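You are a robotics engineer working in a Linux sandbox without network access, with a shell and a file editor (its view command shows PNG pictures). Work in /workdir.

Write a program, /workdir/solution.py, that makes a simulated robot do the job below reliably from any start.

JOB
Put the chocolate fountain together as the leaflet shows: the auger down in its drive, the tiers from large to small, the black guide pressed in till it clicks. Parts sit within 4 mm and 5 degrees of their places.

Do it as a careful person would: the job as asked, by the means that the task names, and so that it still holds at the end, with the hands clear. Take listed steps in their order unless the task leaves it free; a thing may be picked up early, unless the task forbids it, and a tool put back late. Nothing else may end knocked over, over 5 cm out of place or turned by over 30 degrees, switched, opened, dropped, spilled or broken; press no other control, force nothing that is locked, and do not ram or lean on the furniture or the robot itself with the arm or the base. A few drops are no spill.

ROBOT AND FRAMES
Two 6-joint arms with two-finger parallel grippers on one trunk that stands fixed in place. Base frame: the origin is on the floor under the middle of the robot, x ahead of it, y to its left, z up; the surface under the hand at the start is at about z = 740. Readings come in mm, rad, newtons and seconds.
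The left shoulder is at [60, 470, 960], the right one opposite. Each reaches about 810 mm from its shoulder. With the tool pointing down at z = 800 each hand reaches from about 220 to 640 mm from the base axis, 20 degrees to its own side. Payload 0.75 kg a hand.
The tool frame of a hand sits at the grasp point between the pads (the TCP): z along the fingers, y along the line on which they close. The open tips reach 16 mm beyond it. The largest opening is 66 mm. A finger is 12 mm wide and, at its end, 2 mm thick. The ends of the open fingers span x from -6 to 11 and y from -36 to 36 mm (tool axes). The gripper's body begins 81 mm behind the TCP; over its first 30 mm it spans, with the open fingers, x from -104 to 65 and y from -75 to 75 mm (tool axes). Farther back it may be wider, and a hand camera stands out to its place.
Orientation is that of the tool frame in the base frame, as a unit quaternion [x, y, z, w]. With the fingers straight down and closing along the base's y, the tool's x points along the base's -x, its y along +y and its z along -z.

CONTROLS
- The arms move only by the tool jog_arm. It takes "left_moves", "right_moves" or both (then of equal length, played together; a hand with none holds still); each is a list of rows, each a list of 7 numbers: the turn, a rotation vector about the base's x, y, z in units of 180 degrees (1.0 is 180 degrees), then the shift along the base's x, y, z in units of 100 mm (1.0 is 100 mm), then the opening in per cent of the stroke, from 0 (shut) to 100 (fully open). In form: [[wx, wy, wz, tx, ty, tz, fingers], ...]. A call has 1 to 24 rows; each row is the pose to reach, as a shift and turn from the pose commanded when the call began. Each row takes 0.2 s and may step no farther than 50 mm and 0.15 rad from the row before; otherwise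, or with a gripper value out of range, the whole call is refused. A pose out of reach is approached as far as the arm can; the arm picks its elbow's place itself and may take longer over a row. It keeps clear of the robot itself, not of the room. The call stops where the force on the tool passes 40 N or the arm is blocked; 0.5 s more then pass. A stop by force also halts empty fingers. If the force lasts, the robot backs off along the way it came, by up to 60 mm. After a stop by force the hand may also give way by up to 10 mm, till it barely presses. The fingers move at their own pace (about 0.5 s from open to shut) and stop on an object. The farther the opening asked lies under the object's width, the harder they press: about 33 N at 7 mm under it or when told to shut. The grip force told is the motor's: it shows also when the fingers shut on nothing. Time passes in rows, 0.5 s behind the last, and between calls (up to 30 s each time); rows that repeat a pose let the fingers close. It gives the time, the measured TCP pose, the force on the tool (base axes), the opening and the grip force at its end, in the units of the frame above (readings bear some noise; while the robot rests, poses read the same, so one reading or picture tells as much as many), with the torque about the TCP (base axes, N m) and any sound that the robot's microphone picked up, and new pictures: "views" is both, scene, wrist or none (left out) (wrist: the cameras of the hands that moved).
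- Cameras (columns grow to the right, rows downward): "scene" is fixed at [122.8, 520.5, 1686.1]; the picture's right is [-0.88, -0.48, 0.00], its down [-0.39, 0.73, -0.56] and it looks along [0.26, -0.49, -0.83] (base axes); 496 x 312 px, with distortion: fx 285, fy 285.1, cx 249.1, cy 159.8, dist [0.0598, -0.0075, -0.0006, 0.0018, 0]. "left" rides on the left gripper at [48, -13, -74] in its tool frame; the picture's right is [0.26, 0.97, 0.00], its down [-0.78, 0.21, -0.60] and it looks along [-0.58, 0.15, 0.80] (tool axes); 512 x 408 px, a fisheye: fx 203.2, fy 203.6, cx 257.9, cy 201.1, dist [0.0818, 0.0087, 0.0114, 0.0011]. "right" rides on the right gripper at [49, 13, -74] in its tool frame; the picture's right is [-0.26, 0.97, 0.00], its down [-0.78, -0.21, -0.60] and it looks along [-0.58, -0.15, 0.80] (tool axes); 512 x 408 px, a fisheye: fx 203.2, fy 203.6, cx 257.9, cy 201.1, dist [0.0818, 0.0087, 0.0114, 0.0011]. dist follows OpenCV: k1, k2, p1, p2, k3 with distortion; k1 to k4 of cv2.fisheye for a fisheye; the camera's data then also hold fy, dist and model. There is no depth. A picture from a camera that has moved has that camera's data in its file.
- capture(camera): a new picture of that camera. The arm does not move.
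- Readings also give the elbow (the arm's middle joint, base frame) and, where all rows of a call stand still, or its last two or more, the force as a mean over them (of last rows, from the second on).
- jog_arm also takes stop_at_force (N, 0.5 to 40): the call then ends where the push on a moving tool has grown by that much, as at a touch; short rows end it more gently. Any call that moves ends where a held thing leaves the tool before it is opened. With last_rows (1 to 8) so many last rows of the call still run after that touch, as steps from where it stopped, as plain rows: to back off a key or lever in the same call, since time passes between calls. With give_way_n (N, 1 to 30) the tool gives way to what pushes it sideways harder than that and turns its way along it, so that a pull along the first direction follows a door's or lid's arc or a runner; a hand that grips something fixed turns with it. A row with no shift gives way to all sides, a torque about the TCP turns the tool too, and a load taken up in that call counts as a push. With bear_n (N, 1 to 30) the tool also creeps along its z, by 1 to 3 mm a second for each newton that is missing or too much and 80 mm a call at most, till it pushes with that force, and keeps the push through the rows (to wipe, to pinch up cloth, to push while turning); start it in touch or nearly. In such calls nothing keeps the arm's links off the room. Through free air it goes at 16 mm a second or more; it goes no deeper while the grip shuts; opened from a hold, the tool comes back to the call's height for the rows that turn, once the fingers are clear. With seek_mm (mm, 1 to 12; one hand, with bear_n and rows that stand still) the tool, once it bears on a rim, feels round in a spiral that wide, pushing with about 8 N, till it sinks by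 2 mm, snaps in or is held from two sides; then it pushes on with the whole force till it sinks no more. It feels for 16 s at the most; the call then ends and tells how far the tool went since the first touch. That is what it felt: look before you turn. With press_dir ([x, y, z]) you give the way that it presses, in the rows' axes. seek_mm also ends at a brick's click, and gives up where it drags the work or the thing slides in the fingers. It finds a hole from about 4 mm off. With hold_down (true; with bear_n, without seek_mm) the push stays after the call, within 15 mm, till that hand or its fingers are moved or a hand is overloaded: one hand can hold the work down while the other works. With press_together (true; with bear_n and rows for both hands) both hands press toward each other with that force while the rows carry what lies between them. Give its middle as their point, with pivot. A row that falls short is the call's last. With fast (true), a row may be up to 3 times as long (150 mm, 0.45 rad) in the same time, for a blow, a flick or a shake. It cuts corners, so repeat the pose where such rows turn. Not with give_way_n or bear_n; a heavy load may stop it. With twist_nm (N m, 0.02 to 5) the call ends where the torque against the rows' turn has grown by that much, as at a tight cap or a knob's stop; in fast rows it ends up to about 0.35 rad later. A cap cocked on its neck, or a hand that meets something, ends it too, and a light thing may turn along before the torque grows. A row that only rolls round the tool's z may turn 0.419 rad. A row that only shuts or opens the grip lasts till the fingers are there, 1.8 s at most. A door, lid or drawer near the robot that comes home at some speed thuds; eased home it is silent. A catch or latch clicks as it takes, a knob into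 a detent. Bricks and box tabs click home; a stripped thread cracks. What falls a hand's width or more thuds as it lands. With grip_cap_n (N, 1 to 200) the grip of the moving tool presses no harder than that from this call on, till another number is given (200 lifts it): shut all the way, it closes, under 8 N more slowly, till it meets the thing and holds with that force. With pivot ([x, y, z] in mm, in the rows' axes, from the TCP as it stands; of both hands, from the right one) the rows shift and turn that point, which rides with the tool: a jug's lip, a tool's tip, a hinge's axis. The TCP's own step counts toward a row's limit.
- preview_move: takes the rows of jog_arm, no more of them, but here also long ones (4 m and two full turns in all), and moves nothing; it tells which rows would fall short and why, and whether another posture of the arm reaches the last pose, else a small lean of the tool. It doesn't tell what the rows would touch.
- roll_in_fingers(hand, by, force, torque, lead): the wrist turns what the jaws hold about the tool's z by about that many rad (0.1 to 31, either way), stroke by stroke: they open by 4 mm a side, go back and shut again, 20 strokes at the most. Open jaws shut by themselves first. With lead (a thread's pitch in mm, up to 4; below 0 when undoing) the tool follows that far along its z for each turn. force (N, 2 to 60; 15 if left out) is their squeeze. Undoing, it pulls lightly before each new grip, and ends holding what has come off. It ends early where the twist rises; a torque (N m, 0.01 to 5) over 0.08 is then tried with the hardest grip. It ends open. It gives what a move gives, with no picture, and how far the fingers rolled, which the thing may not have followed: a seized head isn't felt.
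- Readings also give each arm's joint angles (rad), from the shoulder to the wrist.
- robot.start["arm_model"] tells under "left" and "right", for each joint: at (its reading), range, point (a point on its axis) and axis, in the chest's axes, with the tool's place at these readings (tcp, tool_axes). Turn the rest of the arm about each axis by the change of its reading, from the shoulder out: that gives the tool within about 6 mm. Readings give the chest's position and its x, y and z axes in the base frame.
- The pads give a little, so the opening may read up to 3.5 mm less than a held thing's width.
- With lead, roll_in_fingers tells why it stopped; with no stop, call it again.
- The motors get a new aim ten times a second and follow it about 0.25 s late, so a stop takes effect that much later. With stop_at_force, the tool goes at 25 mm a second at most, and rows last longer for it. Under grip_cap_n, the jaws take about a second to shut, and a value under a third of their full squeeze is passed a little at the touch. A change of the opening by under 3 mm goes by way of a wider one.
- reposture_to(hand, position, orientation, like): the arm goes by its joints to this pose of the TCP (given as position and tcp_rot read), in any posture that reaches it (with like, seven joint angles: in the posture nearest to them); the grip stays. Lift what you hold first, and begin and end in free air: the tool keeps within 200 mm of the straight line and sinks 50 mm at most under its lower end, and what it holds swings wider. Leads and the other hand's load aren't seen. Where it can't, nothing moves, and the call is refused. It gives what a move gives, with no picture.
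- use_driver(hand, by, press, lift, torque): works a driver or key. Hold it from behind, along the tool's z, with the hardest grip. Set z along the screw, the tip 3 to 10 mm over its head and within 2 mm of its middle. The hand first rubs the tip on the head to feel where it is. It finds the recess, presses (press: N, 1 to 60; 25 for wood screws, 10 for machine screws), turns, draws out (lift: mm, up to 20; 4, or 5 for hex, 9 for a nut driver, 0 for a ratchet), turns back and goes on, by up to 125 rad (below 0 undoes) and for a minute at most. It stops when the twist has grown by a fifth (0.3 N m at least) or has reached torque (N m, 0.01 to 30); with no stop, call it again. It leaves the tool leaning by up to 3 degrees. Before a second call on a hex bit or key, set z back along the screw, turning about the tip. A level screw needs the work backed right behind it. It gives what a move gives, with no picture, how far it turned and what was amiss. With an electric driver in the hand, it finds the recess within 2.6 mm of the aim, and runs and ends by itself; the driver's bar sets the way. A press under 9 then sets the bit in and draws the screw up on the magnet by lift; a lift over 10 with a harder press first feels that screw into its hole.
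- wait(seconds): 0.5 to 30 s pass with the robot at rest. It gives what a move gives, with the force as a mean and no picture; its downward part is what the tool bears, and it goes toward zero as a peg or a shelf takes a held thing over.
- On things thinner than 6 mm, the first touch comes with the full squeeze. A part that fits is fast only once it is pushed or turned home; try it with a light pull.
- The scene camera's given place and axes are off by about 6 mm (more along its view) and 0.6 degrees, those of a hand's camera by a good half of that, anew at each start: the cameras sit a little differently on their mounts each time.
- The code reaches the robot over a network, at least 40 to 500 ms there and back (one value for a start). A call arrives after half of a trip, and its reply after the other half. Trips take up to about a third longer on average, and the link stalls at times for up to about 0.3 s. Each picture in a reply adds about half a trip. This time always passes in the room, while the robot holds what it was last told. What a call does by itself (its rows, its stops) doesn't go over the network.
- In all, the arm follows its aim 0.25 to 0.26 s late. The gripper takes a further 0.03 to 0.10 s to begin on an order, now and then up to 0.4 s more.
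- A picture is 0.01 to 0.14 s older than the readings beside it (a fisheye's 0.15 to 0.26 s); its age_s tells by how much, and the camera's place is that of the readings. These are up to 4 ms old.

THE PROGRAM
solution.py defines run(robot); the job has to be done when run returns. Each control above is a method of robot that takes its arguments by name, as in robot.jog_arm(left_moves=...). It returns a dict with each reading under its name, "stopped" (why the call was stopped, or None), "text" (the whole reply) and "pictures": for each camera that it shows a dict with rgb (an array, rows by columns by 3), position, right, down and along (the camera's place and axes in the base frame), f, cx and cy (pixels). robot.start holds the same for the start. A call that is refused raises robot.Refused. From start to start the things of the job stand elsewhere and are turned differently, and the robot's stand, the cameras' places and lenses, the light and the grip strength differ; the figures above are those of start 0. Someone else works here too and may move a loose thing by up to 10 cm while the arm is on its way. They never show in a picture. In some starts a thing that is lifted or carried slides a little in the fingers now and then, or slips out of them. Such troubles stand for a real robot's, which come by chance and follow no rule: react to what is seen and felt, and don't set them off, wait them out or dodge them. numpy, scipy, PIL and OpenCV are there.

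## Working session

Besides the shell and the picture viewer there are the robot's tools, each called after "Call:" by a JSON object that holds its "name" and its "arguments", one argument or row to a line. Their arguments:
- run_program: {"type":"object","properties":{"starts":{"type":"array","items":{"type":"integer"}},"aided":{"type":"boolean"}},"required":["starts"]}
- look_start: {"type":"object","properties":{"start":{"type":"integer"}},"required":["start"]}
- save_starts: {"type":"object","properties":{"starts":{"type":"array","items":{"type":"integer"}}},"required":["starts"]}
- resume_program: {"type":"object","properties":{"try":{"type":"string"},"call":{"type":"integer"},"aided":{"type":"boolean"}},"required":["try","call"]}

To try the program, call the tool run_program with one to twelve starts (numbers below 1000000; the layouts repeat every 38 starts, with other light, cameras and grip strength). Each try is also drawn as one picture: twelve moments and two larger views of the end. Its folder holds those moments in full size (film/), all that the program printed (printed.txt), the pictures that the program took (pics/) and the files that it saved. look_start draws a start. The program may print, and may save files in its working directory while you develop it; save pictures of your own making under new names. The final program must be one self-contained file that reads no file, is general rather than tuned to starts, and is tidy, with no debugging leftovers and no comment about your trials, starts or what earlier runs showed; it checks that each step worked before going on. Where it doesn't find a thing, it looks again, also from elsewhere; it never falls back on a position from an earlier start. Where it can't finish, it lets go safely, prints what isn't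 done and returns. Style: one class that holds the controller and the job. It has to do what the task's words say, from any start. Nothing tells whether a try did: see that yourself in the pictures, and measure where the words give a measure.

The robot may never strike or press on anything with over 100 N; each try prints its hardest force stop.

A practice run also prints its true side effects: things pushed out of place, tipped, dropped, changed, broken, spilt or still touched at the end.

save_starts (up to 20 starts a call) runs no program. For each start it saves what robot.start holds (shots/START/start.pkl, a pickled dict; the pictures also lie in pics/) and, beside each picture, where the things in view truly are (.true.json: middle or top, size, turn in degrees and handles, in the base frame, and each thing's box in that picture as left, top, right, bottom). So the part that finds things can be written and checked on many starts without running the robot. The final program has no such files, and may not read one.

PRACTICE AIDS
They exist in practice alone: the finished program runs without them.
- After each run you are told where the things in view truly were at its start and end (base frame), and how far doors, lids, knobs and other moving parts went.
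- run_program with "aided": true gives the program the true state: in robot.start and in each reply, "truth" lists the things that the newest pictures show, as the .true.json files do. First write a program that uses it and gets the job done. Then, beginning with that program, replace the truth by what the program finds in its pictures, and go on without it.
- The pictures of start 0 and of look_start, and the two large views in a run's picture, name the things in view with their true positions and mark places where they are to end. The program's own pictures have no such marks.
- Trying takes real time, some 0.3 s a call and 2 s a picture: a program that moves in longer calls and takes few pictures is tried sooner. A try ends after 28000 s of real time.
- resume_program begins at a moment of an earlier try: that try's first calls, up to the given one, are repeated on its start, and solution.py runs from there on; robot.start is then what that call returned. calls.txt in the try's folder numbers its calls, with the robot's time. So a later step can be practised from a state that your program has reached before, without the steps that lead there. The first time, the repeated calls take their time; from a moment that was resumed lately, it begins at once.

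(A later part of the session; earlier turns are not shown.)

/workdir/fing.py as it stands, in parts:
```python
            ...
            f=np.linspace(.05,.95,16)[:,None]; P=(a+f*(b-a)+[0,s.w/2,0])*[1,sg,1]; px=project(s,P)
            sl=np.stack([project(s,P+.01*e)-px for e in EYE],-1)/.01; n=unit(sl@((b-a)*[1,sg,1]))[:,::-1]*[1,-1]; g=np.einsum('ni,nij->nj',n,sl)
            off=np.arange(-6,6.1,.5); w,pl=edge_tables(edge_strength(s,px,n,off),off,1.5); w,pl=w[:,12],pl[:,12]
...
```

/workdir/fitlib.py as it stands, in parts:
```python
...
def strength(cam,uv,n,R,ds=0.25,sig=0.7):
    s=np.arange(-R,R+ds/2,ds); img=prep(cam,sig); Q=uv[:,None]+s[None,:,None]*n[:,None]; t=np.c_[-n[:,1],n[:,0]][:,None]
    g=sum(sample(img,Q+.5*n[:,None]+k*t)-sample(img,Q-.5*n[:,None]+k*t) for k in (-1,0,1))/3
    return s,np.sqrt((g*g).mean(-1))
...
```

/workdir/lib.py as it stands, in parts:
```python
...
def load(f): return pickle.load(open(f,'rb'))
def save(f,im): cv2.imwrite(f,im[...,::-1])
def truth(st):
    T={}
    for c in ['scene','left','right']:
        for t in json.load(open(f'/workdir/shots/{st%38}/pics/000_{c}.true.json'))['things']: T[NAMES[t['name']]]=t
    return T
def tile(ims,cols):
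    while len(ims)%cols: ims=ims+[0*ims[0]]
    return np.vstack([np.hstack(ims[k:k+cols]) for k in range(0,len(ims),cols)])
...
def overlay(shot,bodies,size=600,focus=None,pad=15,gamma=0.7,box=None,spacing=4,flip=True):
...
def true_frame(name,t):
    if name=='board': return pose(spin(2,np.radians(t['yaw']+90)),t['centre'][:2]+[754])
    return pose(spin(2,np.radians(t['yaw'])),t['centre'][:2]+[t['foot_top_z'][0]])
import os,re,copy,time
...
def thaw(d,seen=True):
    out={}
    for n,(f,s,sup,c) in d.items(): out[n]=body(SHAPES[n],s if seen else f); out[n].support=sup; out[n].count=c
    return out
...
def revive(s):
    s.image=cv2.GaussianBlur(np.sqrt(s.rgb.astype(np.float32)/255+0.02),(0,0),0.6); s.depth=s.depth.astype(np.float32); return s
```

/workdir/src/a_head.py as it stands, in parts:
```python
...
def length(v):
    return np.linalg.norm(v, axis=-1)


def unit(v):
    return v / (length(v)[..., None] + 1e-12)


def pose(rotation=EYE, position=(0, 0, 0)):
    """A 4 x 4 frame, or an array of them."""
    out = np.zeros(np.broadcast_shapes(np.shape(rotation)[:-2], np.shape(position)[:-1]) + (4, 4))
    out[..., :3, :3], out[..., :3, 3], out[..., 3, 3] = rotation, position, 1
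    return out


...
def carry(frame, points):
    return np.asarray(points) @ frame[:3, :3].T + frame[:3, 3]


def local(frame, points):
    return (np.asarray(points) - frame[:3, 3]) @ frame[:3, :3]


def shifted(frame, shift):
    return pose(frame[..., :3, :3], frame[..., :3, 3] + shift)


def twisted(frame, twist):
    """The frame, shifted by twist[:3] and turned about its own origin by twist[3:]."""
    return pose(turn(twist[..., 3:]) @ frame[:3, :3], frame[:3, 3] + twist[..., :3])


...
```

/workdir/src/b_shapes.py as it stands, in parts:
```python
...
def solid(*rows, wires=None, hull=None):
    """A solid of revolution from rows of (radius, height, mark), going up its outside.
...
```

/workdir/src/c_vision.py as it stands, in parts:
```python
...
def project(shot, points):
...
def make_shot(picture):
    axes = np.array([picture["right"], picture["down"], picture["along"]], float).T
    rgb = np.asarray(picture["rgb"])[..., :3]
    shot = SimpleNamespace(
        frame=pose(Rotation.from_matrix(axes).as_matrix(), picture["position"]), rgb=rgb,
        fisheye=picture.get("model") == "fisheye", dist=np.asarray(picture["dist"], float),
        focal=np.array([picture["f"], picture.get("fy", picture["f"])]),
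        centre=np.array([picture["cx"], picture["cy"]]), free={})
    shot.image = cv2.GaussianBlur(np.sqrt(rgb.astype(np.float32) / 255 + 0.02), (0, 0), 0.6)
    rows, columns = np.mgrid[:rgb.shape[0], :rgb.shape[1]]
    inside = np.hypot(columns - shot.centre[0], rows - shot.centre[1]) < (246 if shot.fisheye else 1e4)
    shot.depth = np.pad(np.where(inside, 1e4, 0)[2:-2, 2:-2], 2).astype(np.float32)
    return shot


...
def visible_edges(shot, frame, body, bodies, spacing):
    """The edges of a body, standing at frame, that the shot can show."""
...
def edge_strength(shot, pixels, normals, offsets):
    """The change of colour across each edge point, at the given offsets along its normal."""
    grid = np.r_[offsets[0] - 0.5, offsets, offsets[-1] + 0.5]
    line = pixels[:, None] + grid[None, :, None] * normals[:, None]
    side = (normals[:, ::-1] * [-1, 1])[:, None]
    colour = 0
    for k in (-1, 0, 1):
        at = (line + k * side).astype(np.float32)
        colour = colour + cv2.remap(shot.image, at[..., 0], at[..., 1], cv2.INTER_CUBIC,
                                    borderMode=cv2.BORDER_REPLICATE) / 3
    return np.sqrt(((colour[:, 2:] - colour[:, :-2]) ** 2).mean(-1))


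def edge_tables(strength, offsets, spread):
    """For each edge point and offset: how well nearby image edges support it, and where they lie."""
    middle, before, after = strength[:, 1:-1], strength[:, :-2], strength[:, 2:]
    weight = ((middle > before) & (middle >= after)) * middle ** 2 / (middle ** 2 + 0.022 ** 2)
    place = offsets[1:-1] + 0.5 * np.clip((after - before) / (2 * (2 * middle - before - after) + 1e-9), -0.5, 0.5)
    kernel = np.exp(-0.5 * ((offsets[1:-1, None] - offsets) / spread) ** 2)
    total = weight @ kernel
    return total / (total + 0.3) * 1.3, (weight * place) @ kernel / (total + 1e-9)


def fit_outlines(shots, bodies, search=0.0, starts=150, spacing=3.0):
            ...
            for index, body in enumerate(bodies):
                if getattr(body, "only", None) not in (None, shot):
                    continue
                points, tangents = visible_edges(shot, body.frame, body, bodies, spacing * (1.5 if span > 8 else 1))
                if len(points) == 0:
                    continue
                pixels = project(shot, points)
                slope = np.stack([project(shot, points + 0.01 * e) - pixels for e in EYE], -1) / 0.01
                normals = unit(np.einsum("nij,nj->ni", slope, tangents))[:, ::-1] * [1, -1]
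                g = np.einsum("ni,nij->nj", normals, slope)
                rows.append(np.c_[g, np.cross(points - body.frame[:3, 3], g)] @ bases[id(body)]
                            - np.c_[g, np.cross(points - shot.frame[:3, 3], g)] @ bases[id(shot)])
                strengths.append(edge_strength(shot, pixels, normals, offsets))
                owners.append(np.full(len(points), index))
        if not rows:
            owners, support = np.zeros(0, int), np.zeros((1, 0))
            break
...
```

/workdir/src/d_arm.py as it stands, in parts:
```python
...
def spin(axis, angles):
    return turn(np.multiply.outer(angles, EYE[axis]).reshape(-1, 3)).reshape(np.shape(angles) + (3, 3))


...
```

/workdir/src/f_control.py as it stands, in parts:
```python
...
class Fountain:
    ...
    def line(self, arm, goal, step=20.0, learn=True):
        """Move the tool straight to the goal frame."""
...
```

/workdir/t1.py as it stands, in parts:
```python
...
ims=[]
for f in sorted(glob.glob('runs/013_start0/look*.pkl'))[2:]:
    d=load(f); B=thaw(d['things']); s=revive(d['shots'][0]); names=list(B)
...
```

View /workdir/v/a.png

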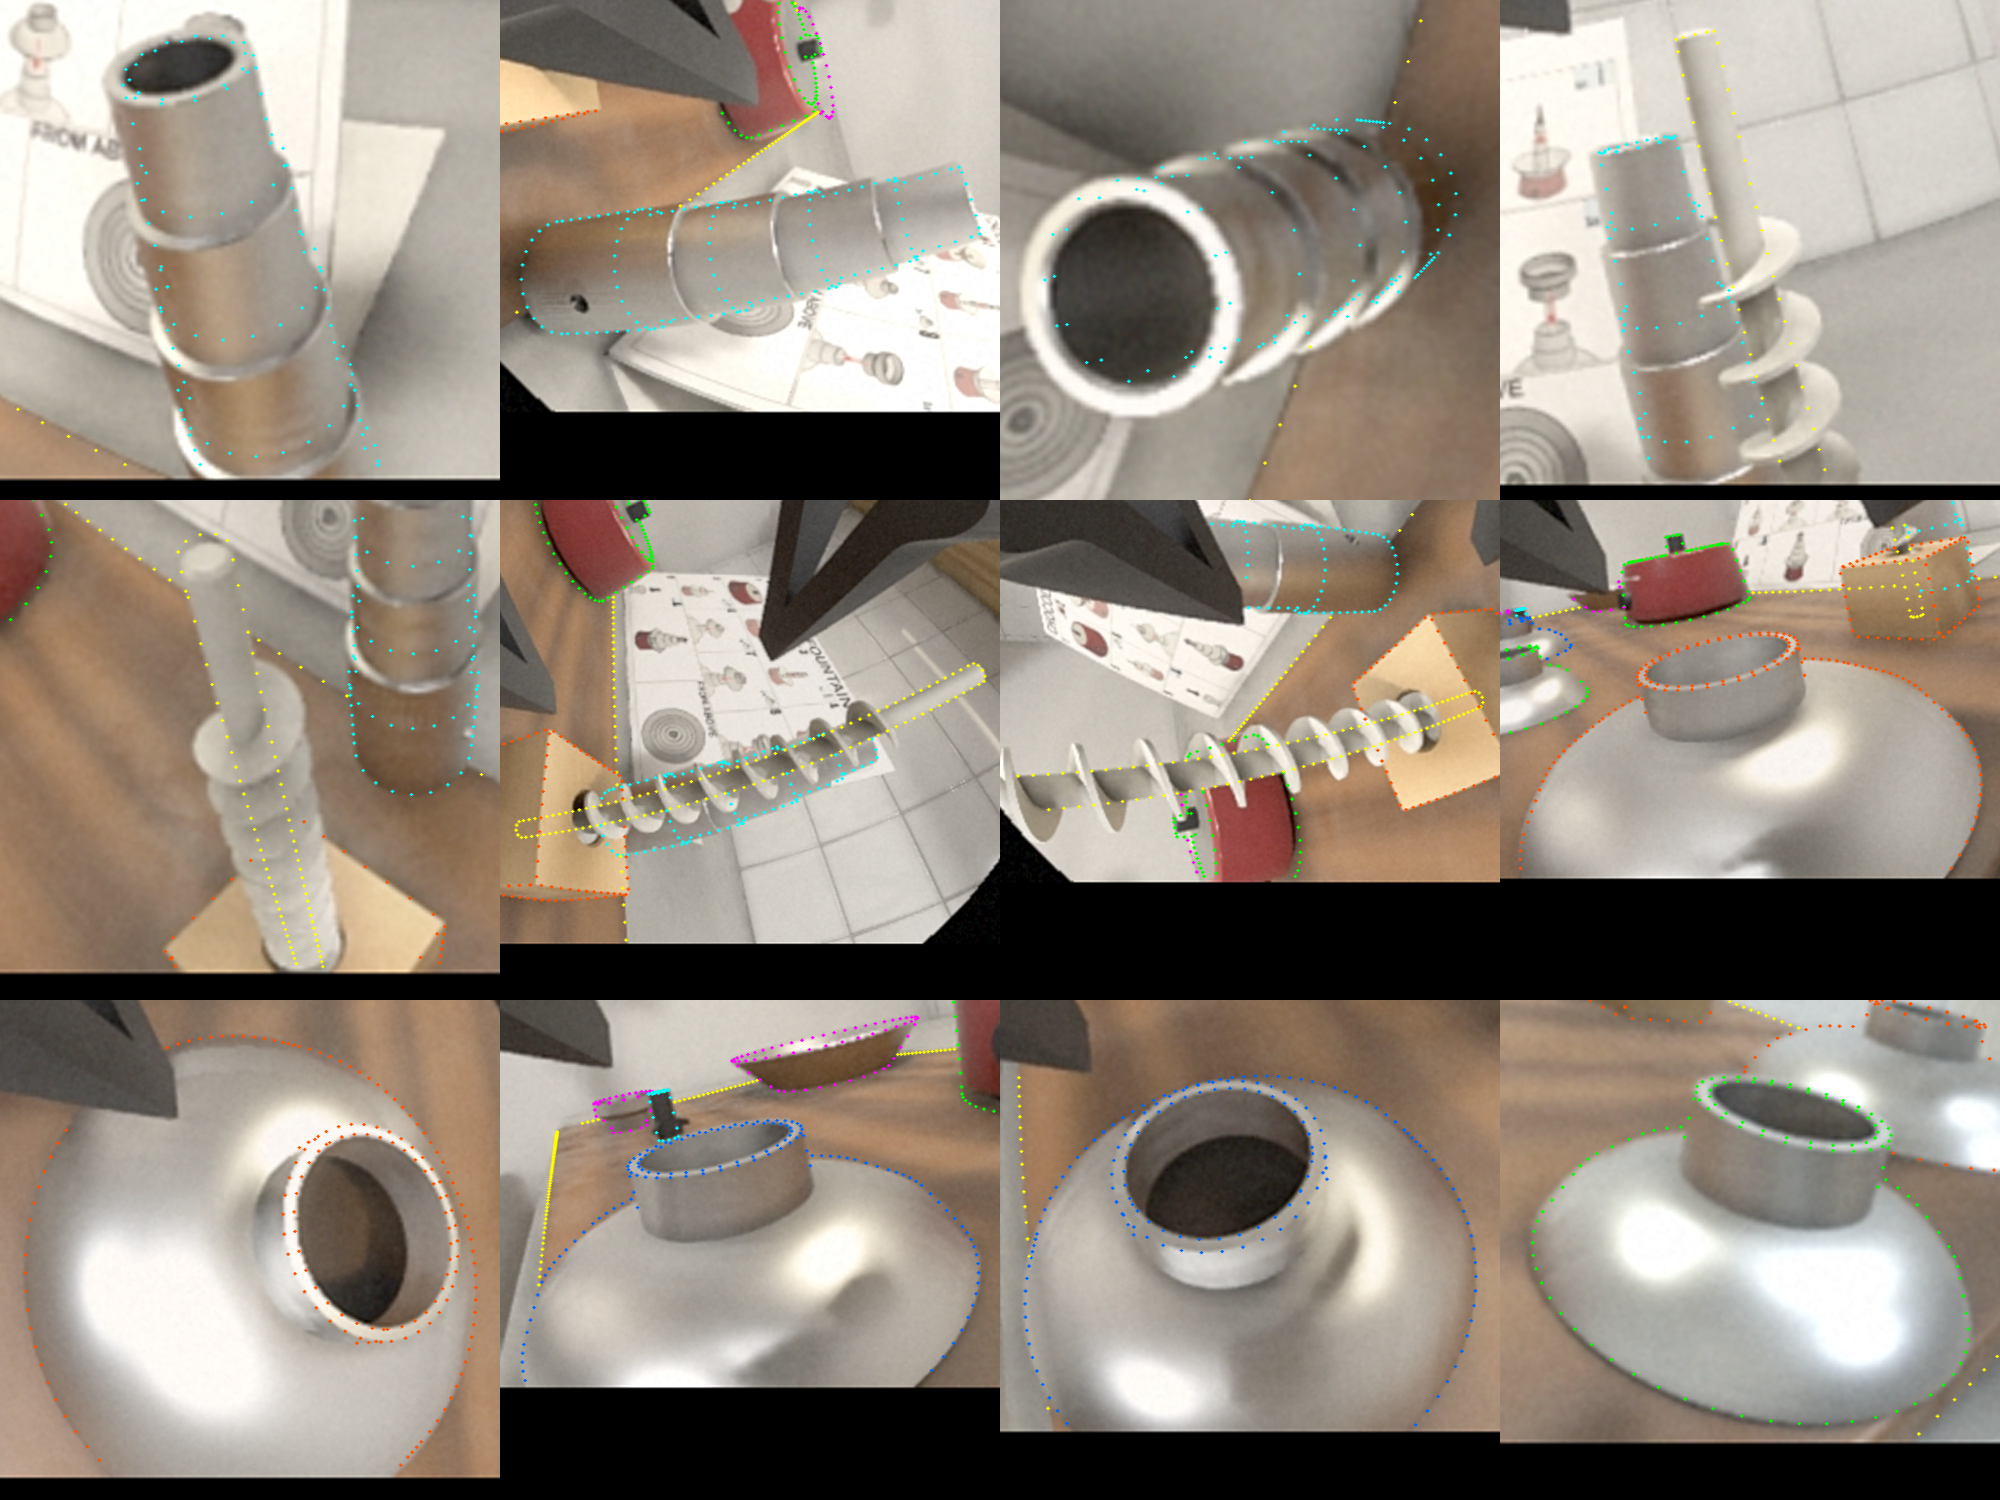

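View /workdir/v/b.png

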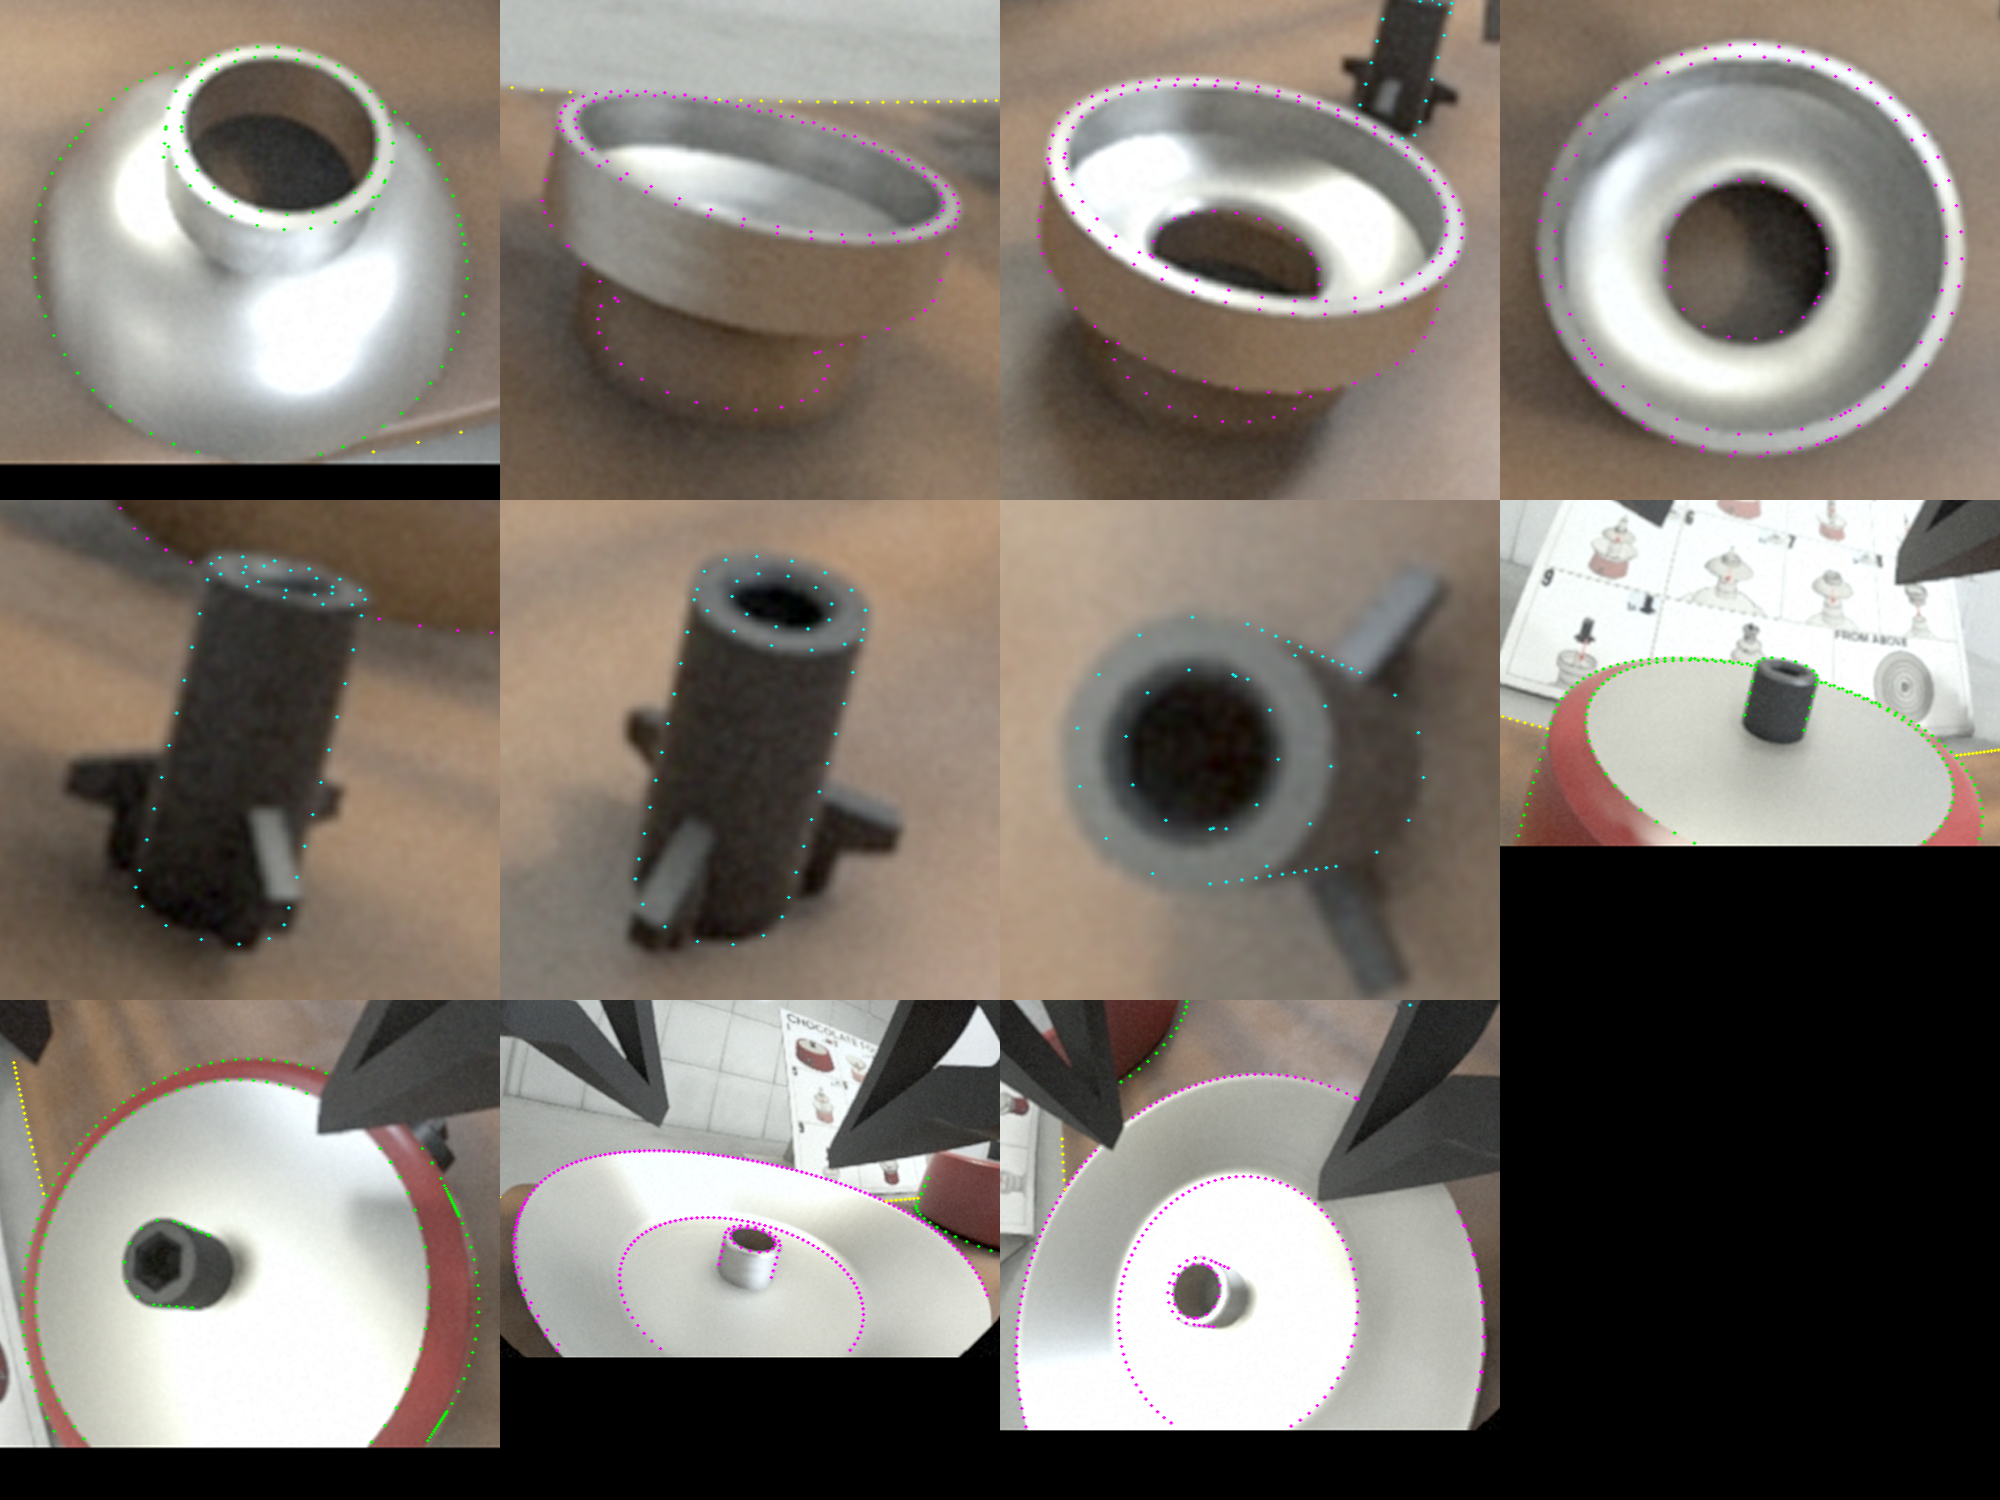

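```bash
cd /workdir && cat > shapefit.py <<'E'
from lib import *
import glob,sys
def tierp(R,H,b,c,s,z1,z2,z3): return [(b,s-3,-2),(R-1,0,-2),(R,0.5,1),(c+.85*(R-c),z1,0),(c+.6*(R-c),z2,0),(c+.3*(R-c),z3,0),(c,s,1),(c,H,1),(b,H,1),(b,s-3,1),(b+.1,s-3,-1)]
P={'column':(lambda a,b,c,r0,r1,r2,r3,ri,H:[(14,0,-2),(r0,0,0),(r0,a,1),(r1,a+1,-1),(r1,b,1),(r2,b+1,-1),(r2,c,1),(r3,c+1,-1),(r3,H,1),(ri,H,1),(ri,0,-1)],[77,120,157,25,22,19,16,12.3,185]),
 'large':(tierp,[71,41,22.7,25.5,28,10,19.5,25]),'middle':(tierp,[57,37,19.6,22.5,25,9,17.5,22.5]),'small':(tierp,[43,34,16.5,19.5,22,8,15,20]),
 'crown':(lambda s,a,b,R,H,ri,c,h,e:[(16.5,0,-2),(s,0,0),(s,a,0),(R,b,1),(R,H,1),(ri,H,1),(ri,c,1),(h,e,1),(h,10,-1)],[19.3,10,17,27,28,24,20,11.8,13.7]),
 'guide':(lambda r,H,ri:[(4.5,0,-2),(r,0,0),(r,H,1),(ri,H,1),(ri,0,-1)],[7.7,34,4.8]),
 'base':(lambda r0,z0,r1,z1,r2,z2,rp,z3,p,H:[(0,z0,-2),(r0,z0,0),(r1,z1,0),(r2,z2,0),(rp,z3,1),(p,z3,1),(p,H-1,0),(p-1,H,0),(0,H,-1)],[79,3,70.5,68,68,73.5,60,75,10.5,97]),
 'basin':(lambda r0,R,H,f,t,ro,h,ri:[(11,0,-2),(r0,0,0),(R,H-1,0),(R-.5,H,1),(f,t,1),(ro,t,-1),(ro,h,0),(ri,h,1),(ri,0,-1)],[60,97,38,60,1.6,13.5,21.6,11]),
 'auger':(lambda r,H:[(0,0,-2),(r,0,0),(r,H,0),(0,H,-1)],[4,207])}
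D=[load(f) for f in sorted(glob.glob('runs/013_start0/look*.pkl'))]
B=thaw(D[0]['things'],False); shots=[revive(s) for d in D for s in d['shots']]; tags=[d['tag'] for d in D for s in d['shots']]
th={n:np.array(P[n][1],float) for n in P}; names=list(B); f0=[s.frame for s in shots]; p0={n:B[n].frame for n in B}
at={}; N=6*len(shots)
for n in names: k=len(th.get(n,[])); at[n]=(N,N+5,N+5+k); N+=5+k
x=np.zeros(N); sig=np.ones(N); sig[:6*len(shots)]=np.tile([3,3,3,.01,.01,.01],len(shots))
for n in names: sig[at[n][0]:at[n][1]]=[.4,.4,.02]+([.02,.02] if n=='auger' else [1e-4,.005 if n in('board','holder') else 1e-4]); sig[at[n][1]:at[n][2]]=1.5
def apply():
    for k,s in enumerate(shots): s.frame=twisted(f0[k],x[6*k:6*k+6])
    for n in names:
        a,b,c=at[n]; B[n].frame=twisted(p0[n],np.r_[x[a:a+3],(0,0,x[a+4]) if n in('board','holder') else (x[a+3],x[a+4],0)])
        if n in P: B[n].shape=solid(*P[n][0](*(th[n]+x[b:c])))
for spread in [2,2,1.5,1.5,1,1,1,.7,.7,.7,.7]:
    apply(); H=np.diag(1/sig**2); g0=-x/sig**2; sup={n:[] for n in names}
    for k,s in enumerate(shots):
        for n in names:
            b=B[n]; pts,tan=visible_edges(s,b.frame,b,list(B.values()),3)
            if not len(pts): continue
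            px=project(s,pts); sl=np.stack([project(s,pts+.01*e)-px for e in EYE],-1)/.01; nr=unit(np.einsum('nij,nj->ni',sl,tan))[:,::-1]*[1,-1]; g=np.einsum('ni,nij->nj',nr,sl)
            off=np.arange(-6,6.1,.5); w,pl=edge_tables(edge_strength(s,px,nr,off),off,spread); w,pl=w[:,12],pl[:,12]; sup[n].append(w)
            J=np.zeros((len(pts),N)); J[:,6*k:6*k+6]=-np.c_[g,np.cross(pts-s.frame[:3,3],g)]; a,b1,c=at[n]; m=np.cross(pts-b.frame[:3,3],g)
            J[:,a:a+3]=g; J[:,a+3:a+5]=m[:,[0,2]] if n in('board','holder') else m[:,:2]
            if n in P:
                l=local(b.frame,pts); rz=np.c_[length(l[:,:2]),l[:,2]]; V=b.shape.profile; d=np.diff(V,axis=0); f=np.clip(((rz[:,None]-V[:-1])*d).sum(-1)/(d*d).sum(-1),0,1); i=length(V[:-1]+f[...,None]*d-rz[:,None]).argmin(1); f=f[np.arange(len(i)),i][:,None]
                gl=g@b.frame[:3,:3]; grz=np.c_[(gl[:,:2]*unit(l[:,:2])).sum(1),gl[:,2]]
                if length(s.frame[:3,3]-b.frame[:3,3])<330:
                  for j,e in enumerate(np.eye(c-b1)):
                    dV=np.array(P[n][0](*(th[n]+x[b1:c]+e)))[:,:2]-V; J[:,b1+j]=(((1-f)*dV[i]+f*dV[i+1])*grz).sum(1)
            H+=J.T@(J*w[:,None]); g0+=J.T@(w*pl)
    x+=1.2*np.linalg.solve(H,g0)
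apply(); sd=np.sqrt(np.diag(np.linalg.inv(H)))
for n in P: a,b,c=at[n]; print(n,dict(zip(P[n][0].__code__.co_varnames,(th[n]+x[b:c]).round(1).tolist())),sd[b:c].round(1),x[a:a+2],round(np.concatenate(sup[n]).mean(),2))
print('auger tilt',x[at['auger'][0]+3:at['auger'][1]]*57)
pickle.dump((shots,tags,{n:(b.frame,np.c_[b.shape.profile,b.shape.marks] if n in P else None) for n,b in B.items()}),open('shapefit.pkl','wb'))
I=[i for i,t in enumerate(tags) if t in('column','crown','small','large','base')][:12]
save('v/a.png',tile([overlay(shots[i],list(B.values()),400,focus=[names.index(tags[i])],pad=10,spacing=6) for i in I],4))
E
python shapefit.py
```

```text
column {'a': 74.9, 'b': 115.9, 'c': 152.3, 'r0': 24.7, 'r1': 21.7, 'r2': 18.7, 'r3': 15.7, 'ri': 12.0, 'H': 185.1} [0.2 0.2 0.2 0.1 0.1 0.1 0.1 0.1 0.2] [-0.  -0.4] 0.77
large {'R': 71.4, 'H': 40.8, 'b': 22.4, 'c': 25.2, 's': 26.2, 'z1': 10.5, 'z2': 19.2, 'z3': 24.3} [0.1 0.1 0.1 0.1 0.2 0.2 0.2 0.6] [-0.1 -0.7] 0.78
middle {'R': 57.2, 'H': 36.9, 'b': 19.3, 'c': 22.1, 's': 22.2, 'z1': 9.1, 'z2': 16.4, 'z3': 21.1} [0.1 0.1 0.1 0.1 0.1 0.2 0.2 0.3] [-0.7 -0.1] 0.8
small {'R': 43.4, 'H': 33.6, 'b': 16.1, 'c': 19.2, 's': 19.0, 'z1': 7.5, 'z2': 13.9, 'z3': 18.1} [0.1 0.1 0.1 0.1 0.1 0.2 0.2 0.3] [-1.1 -0.5] 0.8
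crown {'s': 19.5, 'a': 12.9, 'b': 17.0, 'R': 27.1, 'H': 28.1, 'ri': 24.8, 'c': 19.4, 'h': 11.9, 'e': 13.4} [0.1 0.2 0.1 0.  0.1 0.  0.1 0.1 0.2] [-1.1  0.4] 0.8
guide {'r': 7.2, 'H': 33.5, 'ri': 4.7} [0.1 0.1 0.1] [0.7 1.8] 0.68
base {'r0': 78.7, 'z0': 3.8, 'r1': 70.2, 'z1': 69.1, 'r2': 68.7, 'z2': 72.6, 'rp': 60.1, 'z3': 74.9, 'p': 10.6, 'H': 96.5} [0.2 0.2 0.2 0.8 0.2 0.2 0.1 0.2 0.1 0.2] [4.3 0.2] 0.74
basin {'r0': 61.4, 'R': 99.2, 'H': 36.9, 'f': 61.8, 't': 3.3, 'ro': 13.1, 'h': 20.6, 'ri': 11.1} [0.2 0.1 0.1 0.1 0.2 0.1 0.2 0.1] [-0.6  0.8] 0.72
auger {'r': 3.9, 'H': 206.8} [0.  0.2] [-0.2 -0.3] 0.57
auger tilt [ 0.  -0.1]
```

View /workdir/v/a.png

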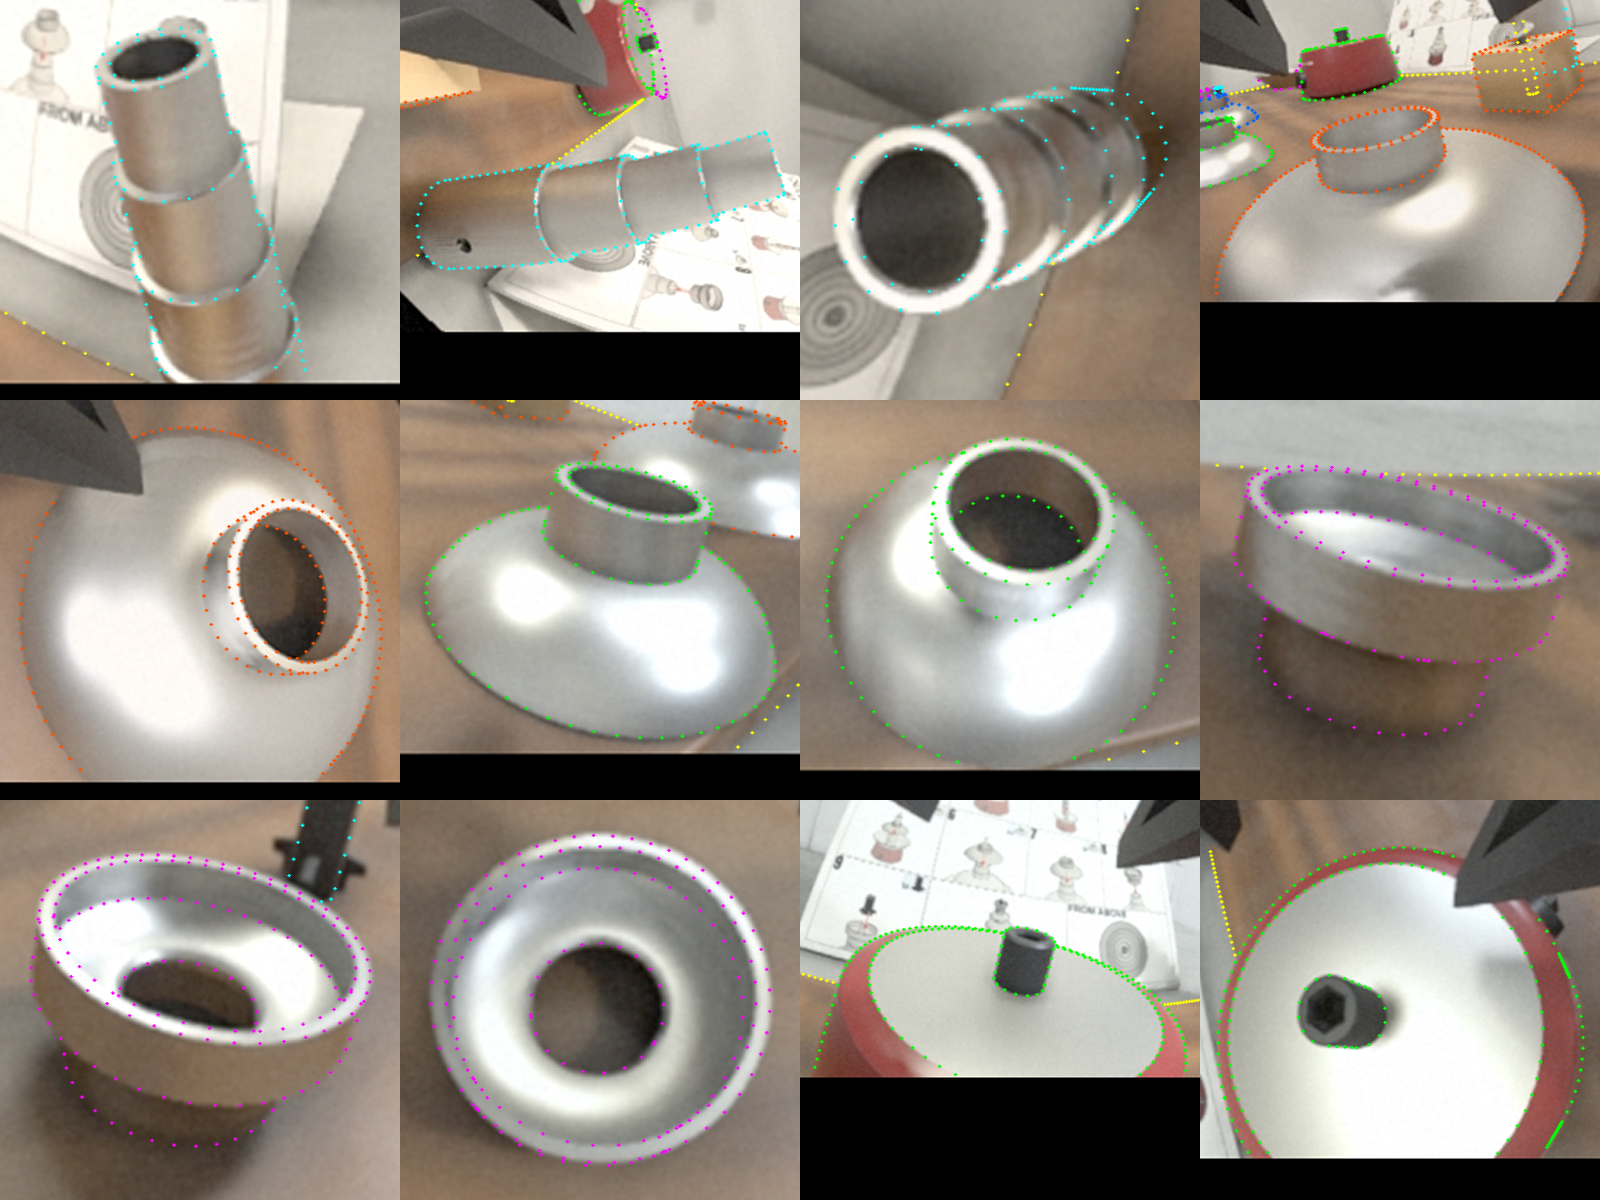

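```bash
cd /workdir && python - <<'E'
s=open('lib.py').read()
s=s.replace("    return pose(spin(2,np.radians(t['yaw'])),t['centre'][:2]+[t['foot_top_z'][0]])","    F=pose(spin(2,np.radians(t['yaw'])),t['centre'][:2]+[t['foot_top_z'][0]])\n    return F@pose(EYE,(0,5,0)) if name=='base' else F")
open('lib.py','w').write(s)
s=open('shapefit.py').read()
s=s.replace("th={n:","B['base'].frame=true_frame('base',truth(0)['base']); B['guide'].frame=shifted(B['guide'].frame,(.7,1.8,0))\nG=float(sys.argv[1])\nfor s in shots: s.image=cv2.GaussianBlur((s.rgb.astype(np.float32)/255+0.02)**G,(0,0),0.6)*(.5/G*.55**(.5-G))\nth={n:",1)
s=s.replace("def apply():","for n,i in [('basin',1),('basin',2)]: sig[at[n][1]+i]=.1\ndef apply():")
s=s.replace(",sd[b:c].round(1),x[a:a+2]",",x[a:a+2]")
open('shapefit.py','w').write(s)
E
for g in 0.5 1.0 2.0; do echo G $g; python shapefit.py $g | tr -d "':" ; done
```

```text
G 0.5
column {a 74.8, b 115.9, c 152.2, r0 24.7, r1 21.7, r2 18.7, r3 15.7, ri 12.0, H 185.0} [ 0.4 -0.7] 0.77
large {R 71.5, H 40.8, b 22.4, c 25.2, s 26.2, z1 10.5, z2 19.2, z3 24.3} [ 0.1 -0.7] 0.78
middle {R 57.2, H 36.8, b 19.3, c 22.1, s 22.1, z1 8.8, z2 16.3, z3 21.0} [-0.   0.5] 0.8
small {R 43.4, H 33.6, b 16.1, c 19.2, s 19.0, z1 7.6, z2 13.9, z3 18.1} [-0.8 -0.3] 0.8
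crown {s 19.5, a 12.5, b 16.6, R 27.0, H 27.6, ri 24.7, c 19.1, h 11.9, e 13.1} [-0.5  0.9] 0.8
guide {r 7.8, H 33.4, ri 4.5} [1.  1.6] 0.77
base {r0 77.7, z0 3.3, r1 70.8, z1 70.2, r2 69.2, z2 72.7, rp 60.9, z3 74.8, p 10.8, H 96.6} [0.5 0.4] 0.76
basin {r0 61.0, R 97.3, H 38.1, f 60.7, t 5.0, ro 13.1, h 21.3, ri 11.0} [-1.1  0.4] 0.7
auger {r 3.9, H 206.8} [ 0.1 -0.5] 0.57
auger tilt [ 0. -0.]
G 1.0
column {a 75.1, b 115.9, c 152.3, r0 24.7, r1 21.7, r2 18.8, r3 15.7, ri 12.4, H 185.2} [ 0.4 -0.6] 0.78
large {R 71.4, H 40.8, b 22.5, c 25.2, s 26.2, z1 10.5, z2 19.2, z3 24.3} [ 0.1 -0.6] 0.77
middle {R 57.2, H 36.7, b 19.4, c 22.1, s 22.0, z1 8.7, z2 16.2, z3 20.9} [-0.   0.5] 0.79
small {R 43.3, H 33.6, b 16.2, c 19.1, s 18.8, z1 7.5, z2 13.8, z3 18.0} [-0.7 -0.3] 0.79
crown {s 19.5, a 12.6, b 16.6, R 27.0, H 27.6, ri 24.7, c 19.0, h 12.3, e 13.2} [-0.5  0.7] 0.79
guide {r 7.9, H 33.6, ri 5.2} [1.  1.3] 0.74
base {r0 78.6, z0 3.5, r1 70.8, z1 68.7, r2 69.5, z2 72.4, rp 60.5, z3 74.9, p 10.8, H 96.7} [0.3 0.3] 0.73
basin {r0 61.4, R 97.3, H 38.1, f 60.7, t 4.0, ro 13.2, h 21.4, ri 11.1} [-0.9  0.3] 0.7
auger {r 3.9, H 206.8} [ 0.1 -0.4] 0.57
auger tilt [ 0.  -0.1]
G 2.0
column {a 75.5, b 116.0, c 152.4, r0 24.8, r1 21.7, r2 18.8, r3 15.7, ri 12.7, H 185.3} [ 0.3 -0.4] 0.77
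large {R 71.3, H 40.8, b 22.5, c 25.1, s 26.0, z1 10.4, z2 19.1, z3 24.2} [ 0.1 -0.4] 0.73
middle {R 57.1, H 36.7, b 19.4, c 22.0, s 21.7, z1 8.6, z2 16.1, z3 20.8} [-0.   0.5] 0.74
small {R 43.3, H 33.6, b 16.4, c 19.1, s 18.4, z1 7.4, z2 13.6, z3 17.8} [-0.7 -0.2] 0.75
crown {s 19.6, a 12.8, b 16.7, R 26.9, H 27.7, ri 24.8, c 18.8, h 12.9, e 15.0} [-0.4  0.3] 0.75
guide {r 8.0, H 33.7, ri 5.3} [1.1 0.9] 0.6
base {r0 79.8, z0 1.0, r1 70.8, z1 67.9, r2 69.2, z2 72.6, rp 60.0, z3 75.0, p 11.0, H 96.8} [-0.   0.4] 0.67
basin {r0 62.2, R 97.3, H 38.1, f 60.3, t 2.2, ro 13.5, h 21.5, ri 11.4} [-0.7  0.2] 0.7
auger {r 3.9, H 206.7} [ 0.1 -0.3] 0.57
auger tilt [-0.  -0.1]
```

```bash
cd /workdir && python - <<'E'
s=open('src/c_vision.py').read()
s=s.replace("shot.image = cv2.GaussianBlur(np.sqrt(rgb.astype(np.float32) / 255 + 0.02), (0, 0), 0.6)","shot.image = cv2.GaussianBlur((rgb.astype(np.float32) / 255) ** 2.2, (0, 0), 0.6)")
s=s.replace('''    """The change of colour across each edge point, at the given offsets along its normal."""''','''    """The change of light across each edge point at the given offsets along its normal, and its contrast."""''')
s=s.replace('''    return np.sqrt(((colour[:, 2:] - colour[:, :-2]) ** 2).mean(-1))
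''','''    change = np.sqrt(((colour[:, 2:] - colour[:, :-2]) ** 2).mean(-1))
    return np.stack([change, change / (np.maximum(colour[:, 1:-1].mean(-1), 0) + 0.01) ** 0.7], -1)
''')
s=s.replace('''    middle, before, after = strength[:, 1:-1], strength[:, :-2], strength[:, 2:]
    weight = ((middle > before) & (middle >= after)) * middle ** 2 / (middle ** 2 + 0.022 ** 2)
''','''    (middle, contrast), before, after = strength[:, 1:-1].transpose(2, 0, 1), strength[:, :-2, 0], strength[:, 2:, 0]
    weight = ((middle > before) & (middle >= after)) * contrast ** 2 / (contrast ** 2 + 0.08 ** 2)
''')
open('src/c_vision.py','w').write(s)
s=open('lib.py').read()
s=s.replace("np.sqrt(s.rgb.astype(np.float32)/255+0.02)","(s.rgb.astype(np.float32)/255)**2.2")
open('lib.py','w').write(s)
s=open('shapefit.py').read()
s=s.replace("G=float(sys.argv[1])\nfor s in shots: s.image=cv2.GaussianBlur((s.rgb.astype(np.float32)/255+0.02)**G,(0,0),0.6)*(.5/G*.55**(.5-G))\n","")
open('shapefit.py','w').write(s)
E
python shapefit.py | tr -d "':"; python fing.py | tail -3
cat > t1.py <<'E'
from lib import *
shots,tags,B=load('shapefit.pkl')
def rect(s,c,w,h,res,up=UP):
    a=unit(c-s.frame[:3,3]); ex=unit(np.cross(a,up)); ey=-up
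    P=c+(np.arange(int(w/res))*res-w/2)[None,:,None]*ex+(np.arange(int(h/res))*res-h/2)[:,None,None]*ey
    uv=project(s,P).astype(np.float32); return cv2.remap(s.rgb,uv[...,0],uv[...,1],cv2.INTER_CUBIC)
ims=[]
F=B['auger'][0]
for s,t in zip(shots,tags):
    if t in('auger',) or (t=='column' and len(ims)<2):
        im=rect(s,carry(F,UP*110),40,220,.25).copy(); e=local(F,s.frame[:3,3]); print(e,np.degrees(np.arctan2(e[1],e[0])))
        for z in range(0,220,10): y=int((220-z)*4); cv2.line(im,(0,y),(12,y),(255,0,0)); cv2.putText(im,str(z),(14,y+4),0,.35,(255,0,0))
        ims.append(im)
# hex socket from above in the base's frame
F=B['base'][0]; s=[s for s,t in zip(shots,tags) if t=='base'][1]; g=(np.arange(440)-220)*.07
P=carry(F,np.stack(np.broadcast_arrays(g[None,:],-g[:,None],96.8),-1)); uv=project(s,P).astype(np.float32); hx=(255*(cv2.remap(s.rgb,uv[...,0],uv[...,1],cv2.INTER_CUBIC)/255)**.6).astype(np.uint8)
g=(np.arange(440)-220)*.1; F=B['guide'][0]; s=[s for s,t in zip(shots,tags) if t=='guide'][2]
P=carry(F,np.stack(np.broadcast_arrays(g[None,:],-g[:,None],12),-1)); uv=project(s,P).astype(np.float32); gd=cv2.remap(s.rgb,uv[...,0],uv[...,1],cv2.INTER_CUBIC)
save('v/a.png',np.hstack(ims+[np.vstack([hx,gd])]))
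E
python t1.py
```

```text
column {a 75.5, b 116.0, c 152.4, r0 24.8, r1 21.8, r2 18.8, r3 15.7, ri 12.8, H 185.4} [ 0.4 -0.4] 0.79
large {R 71.3, H 40.7, b 22.6, c 25.1, s 25.9, z1 10.3, z2 19.1, z3 24.1} [ 0.1 -0.4] 0.78
middle {R 57.2, H 36.6, b 19.5, c 22.1, s 21.7, z1 8.4, z2 16.0, z3 20.7} [0.  0.5] 0.79
small {R 43.3, H 33.5, b 16.5, c 19.1, s 18.5, z1 7.3, z2 13.5, z3 17.8} [-0.6 -0.2] 0.79
crown {s 19.6, a 12.7, b 16.7, R 26.9, H 27.7, ri 24.8, c 18.8, h 12.9, e 15.0} [-0.5  0.3] 0.8
guide {r 8.0, H 33.8, ri 5.4} [1. 1.] 0.76
base {r0 79.7, z0 2.5, r1 71.1, z1 67.1, r2 69.2, z2 72.6, rp 59.9, z3 75.0, p 11.0, H 96.9} [0.  0.3] 0.74
basin {r0 61.8, R 97.4, H 38.0, f 60.7, t 4.0, ro 13.0, h 21.6, ri 11.4} [-0.7  0.2] 0.72
auger {r 3.9, H 206.7} [ 0.1 -0.3] 0.58
auger tilt [-0.  -0.1]
[[0.2, -1.3, 9.5, -20.7, 4.5, -48.6], [9.5, 0.0, 15.5, 16.1, 14.2, -17.4]] [0.83, 0.9, 0.95]
left [ 0.1  0.5  0.4 -0.6  0.4 -0.4] [2.8 2.  3.  1.6 1.4 2.7] [ 48.6 -12.9 -74.2]
right [-0.4 -0.5  0.  -0.5 -0.6 -0.8] [3.6 2.  3.3 1.9 1.5 3. ] [ 48.6  12.8 -74.2]
[ 56.6  -7.  254.5] -7.088457977799366
[133.4  38.6 170.2] 16.126024117335746
[   0.3 -125.8  198.9] -89.87259186844571
[ 65.4 -44.  279.8] -33.952742396804226
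[  43.3 -118.2  124.2] -69.89486713081183
[107.8 -17.2 142.5] -9.069875544533545
```

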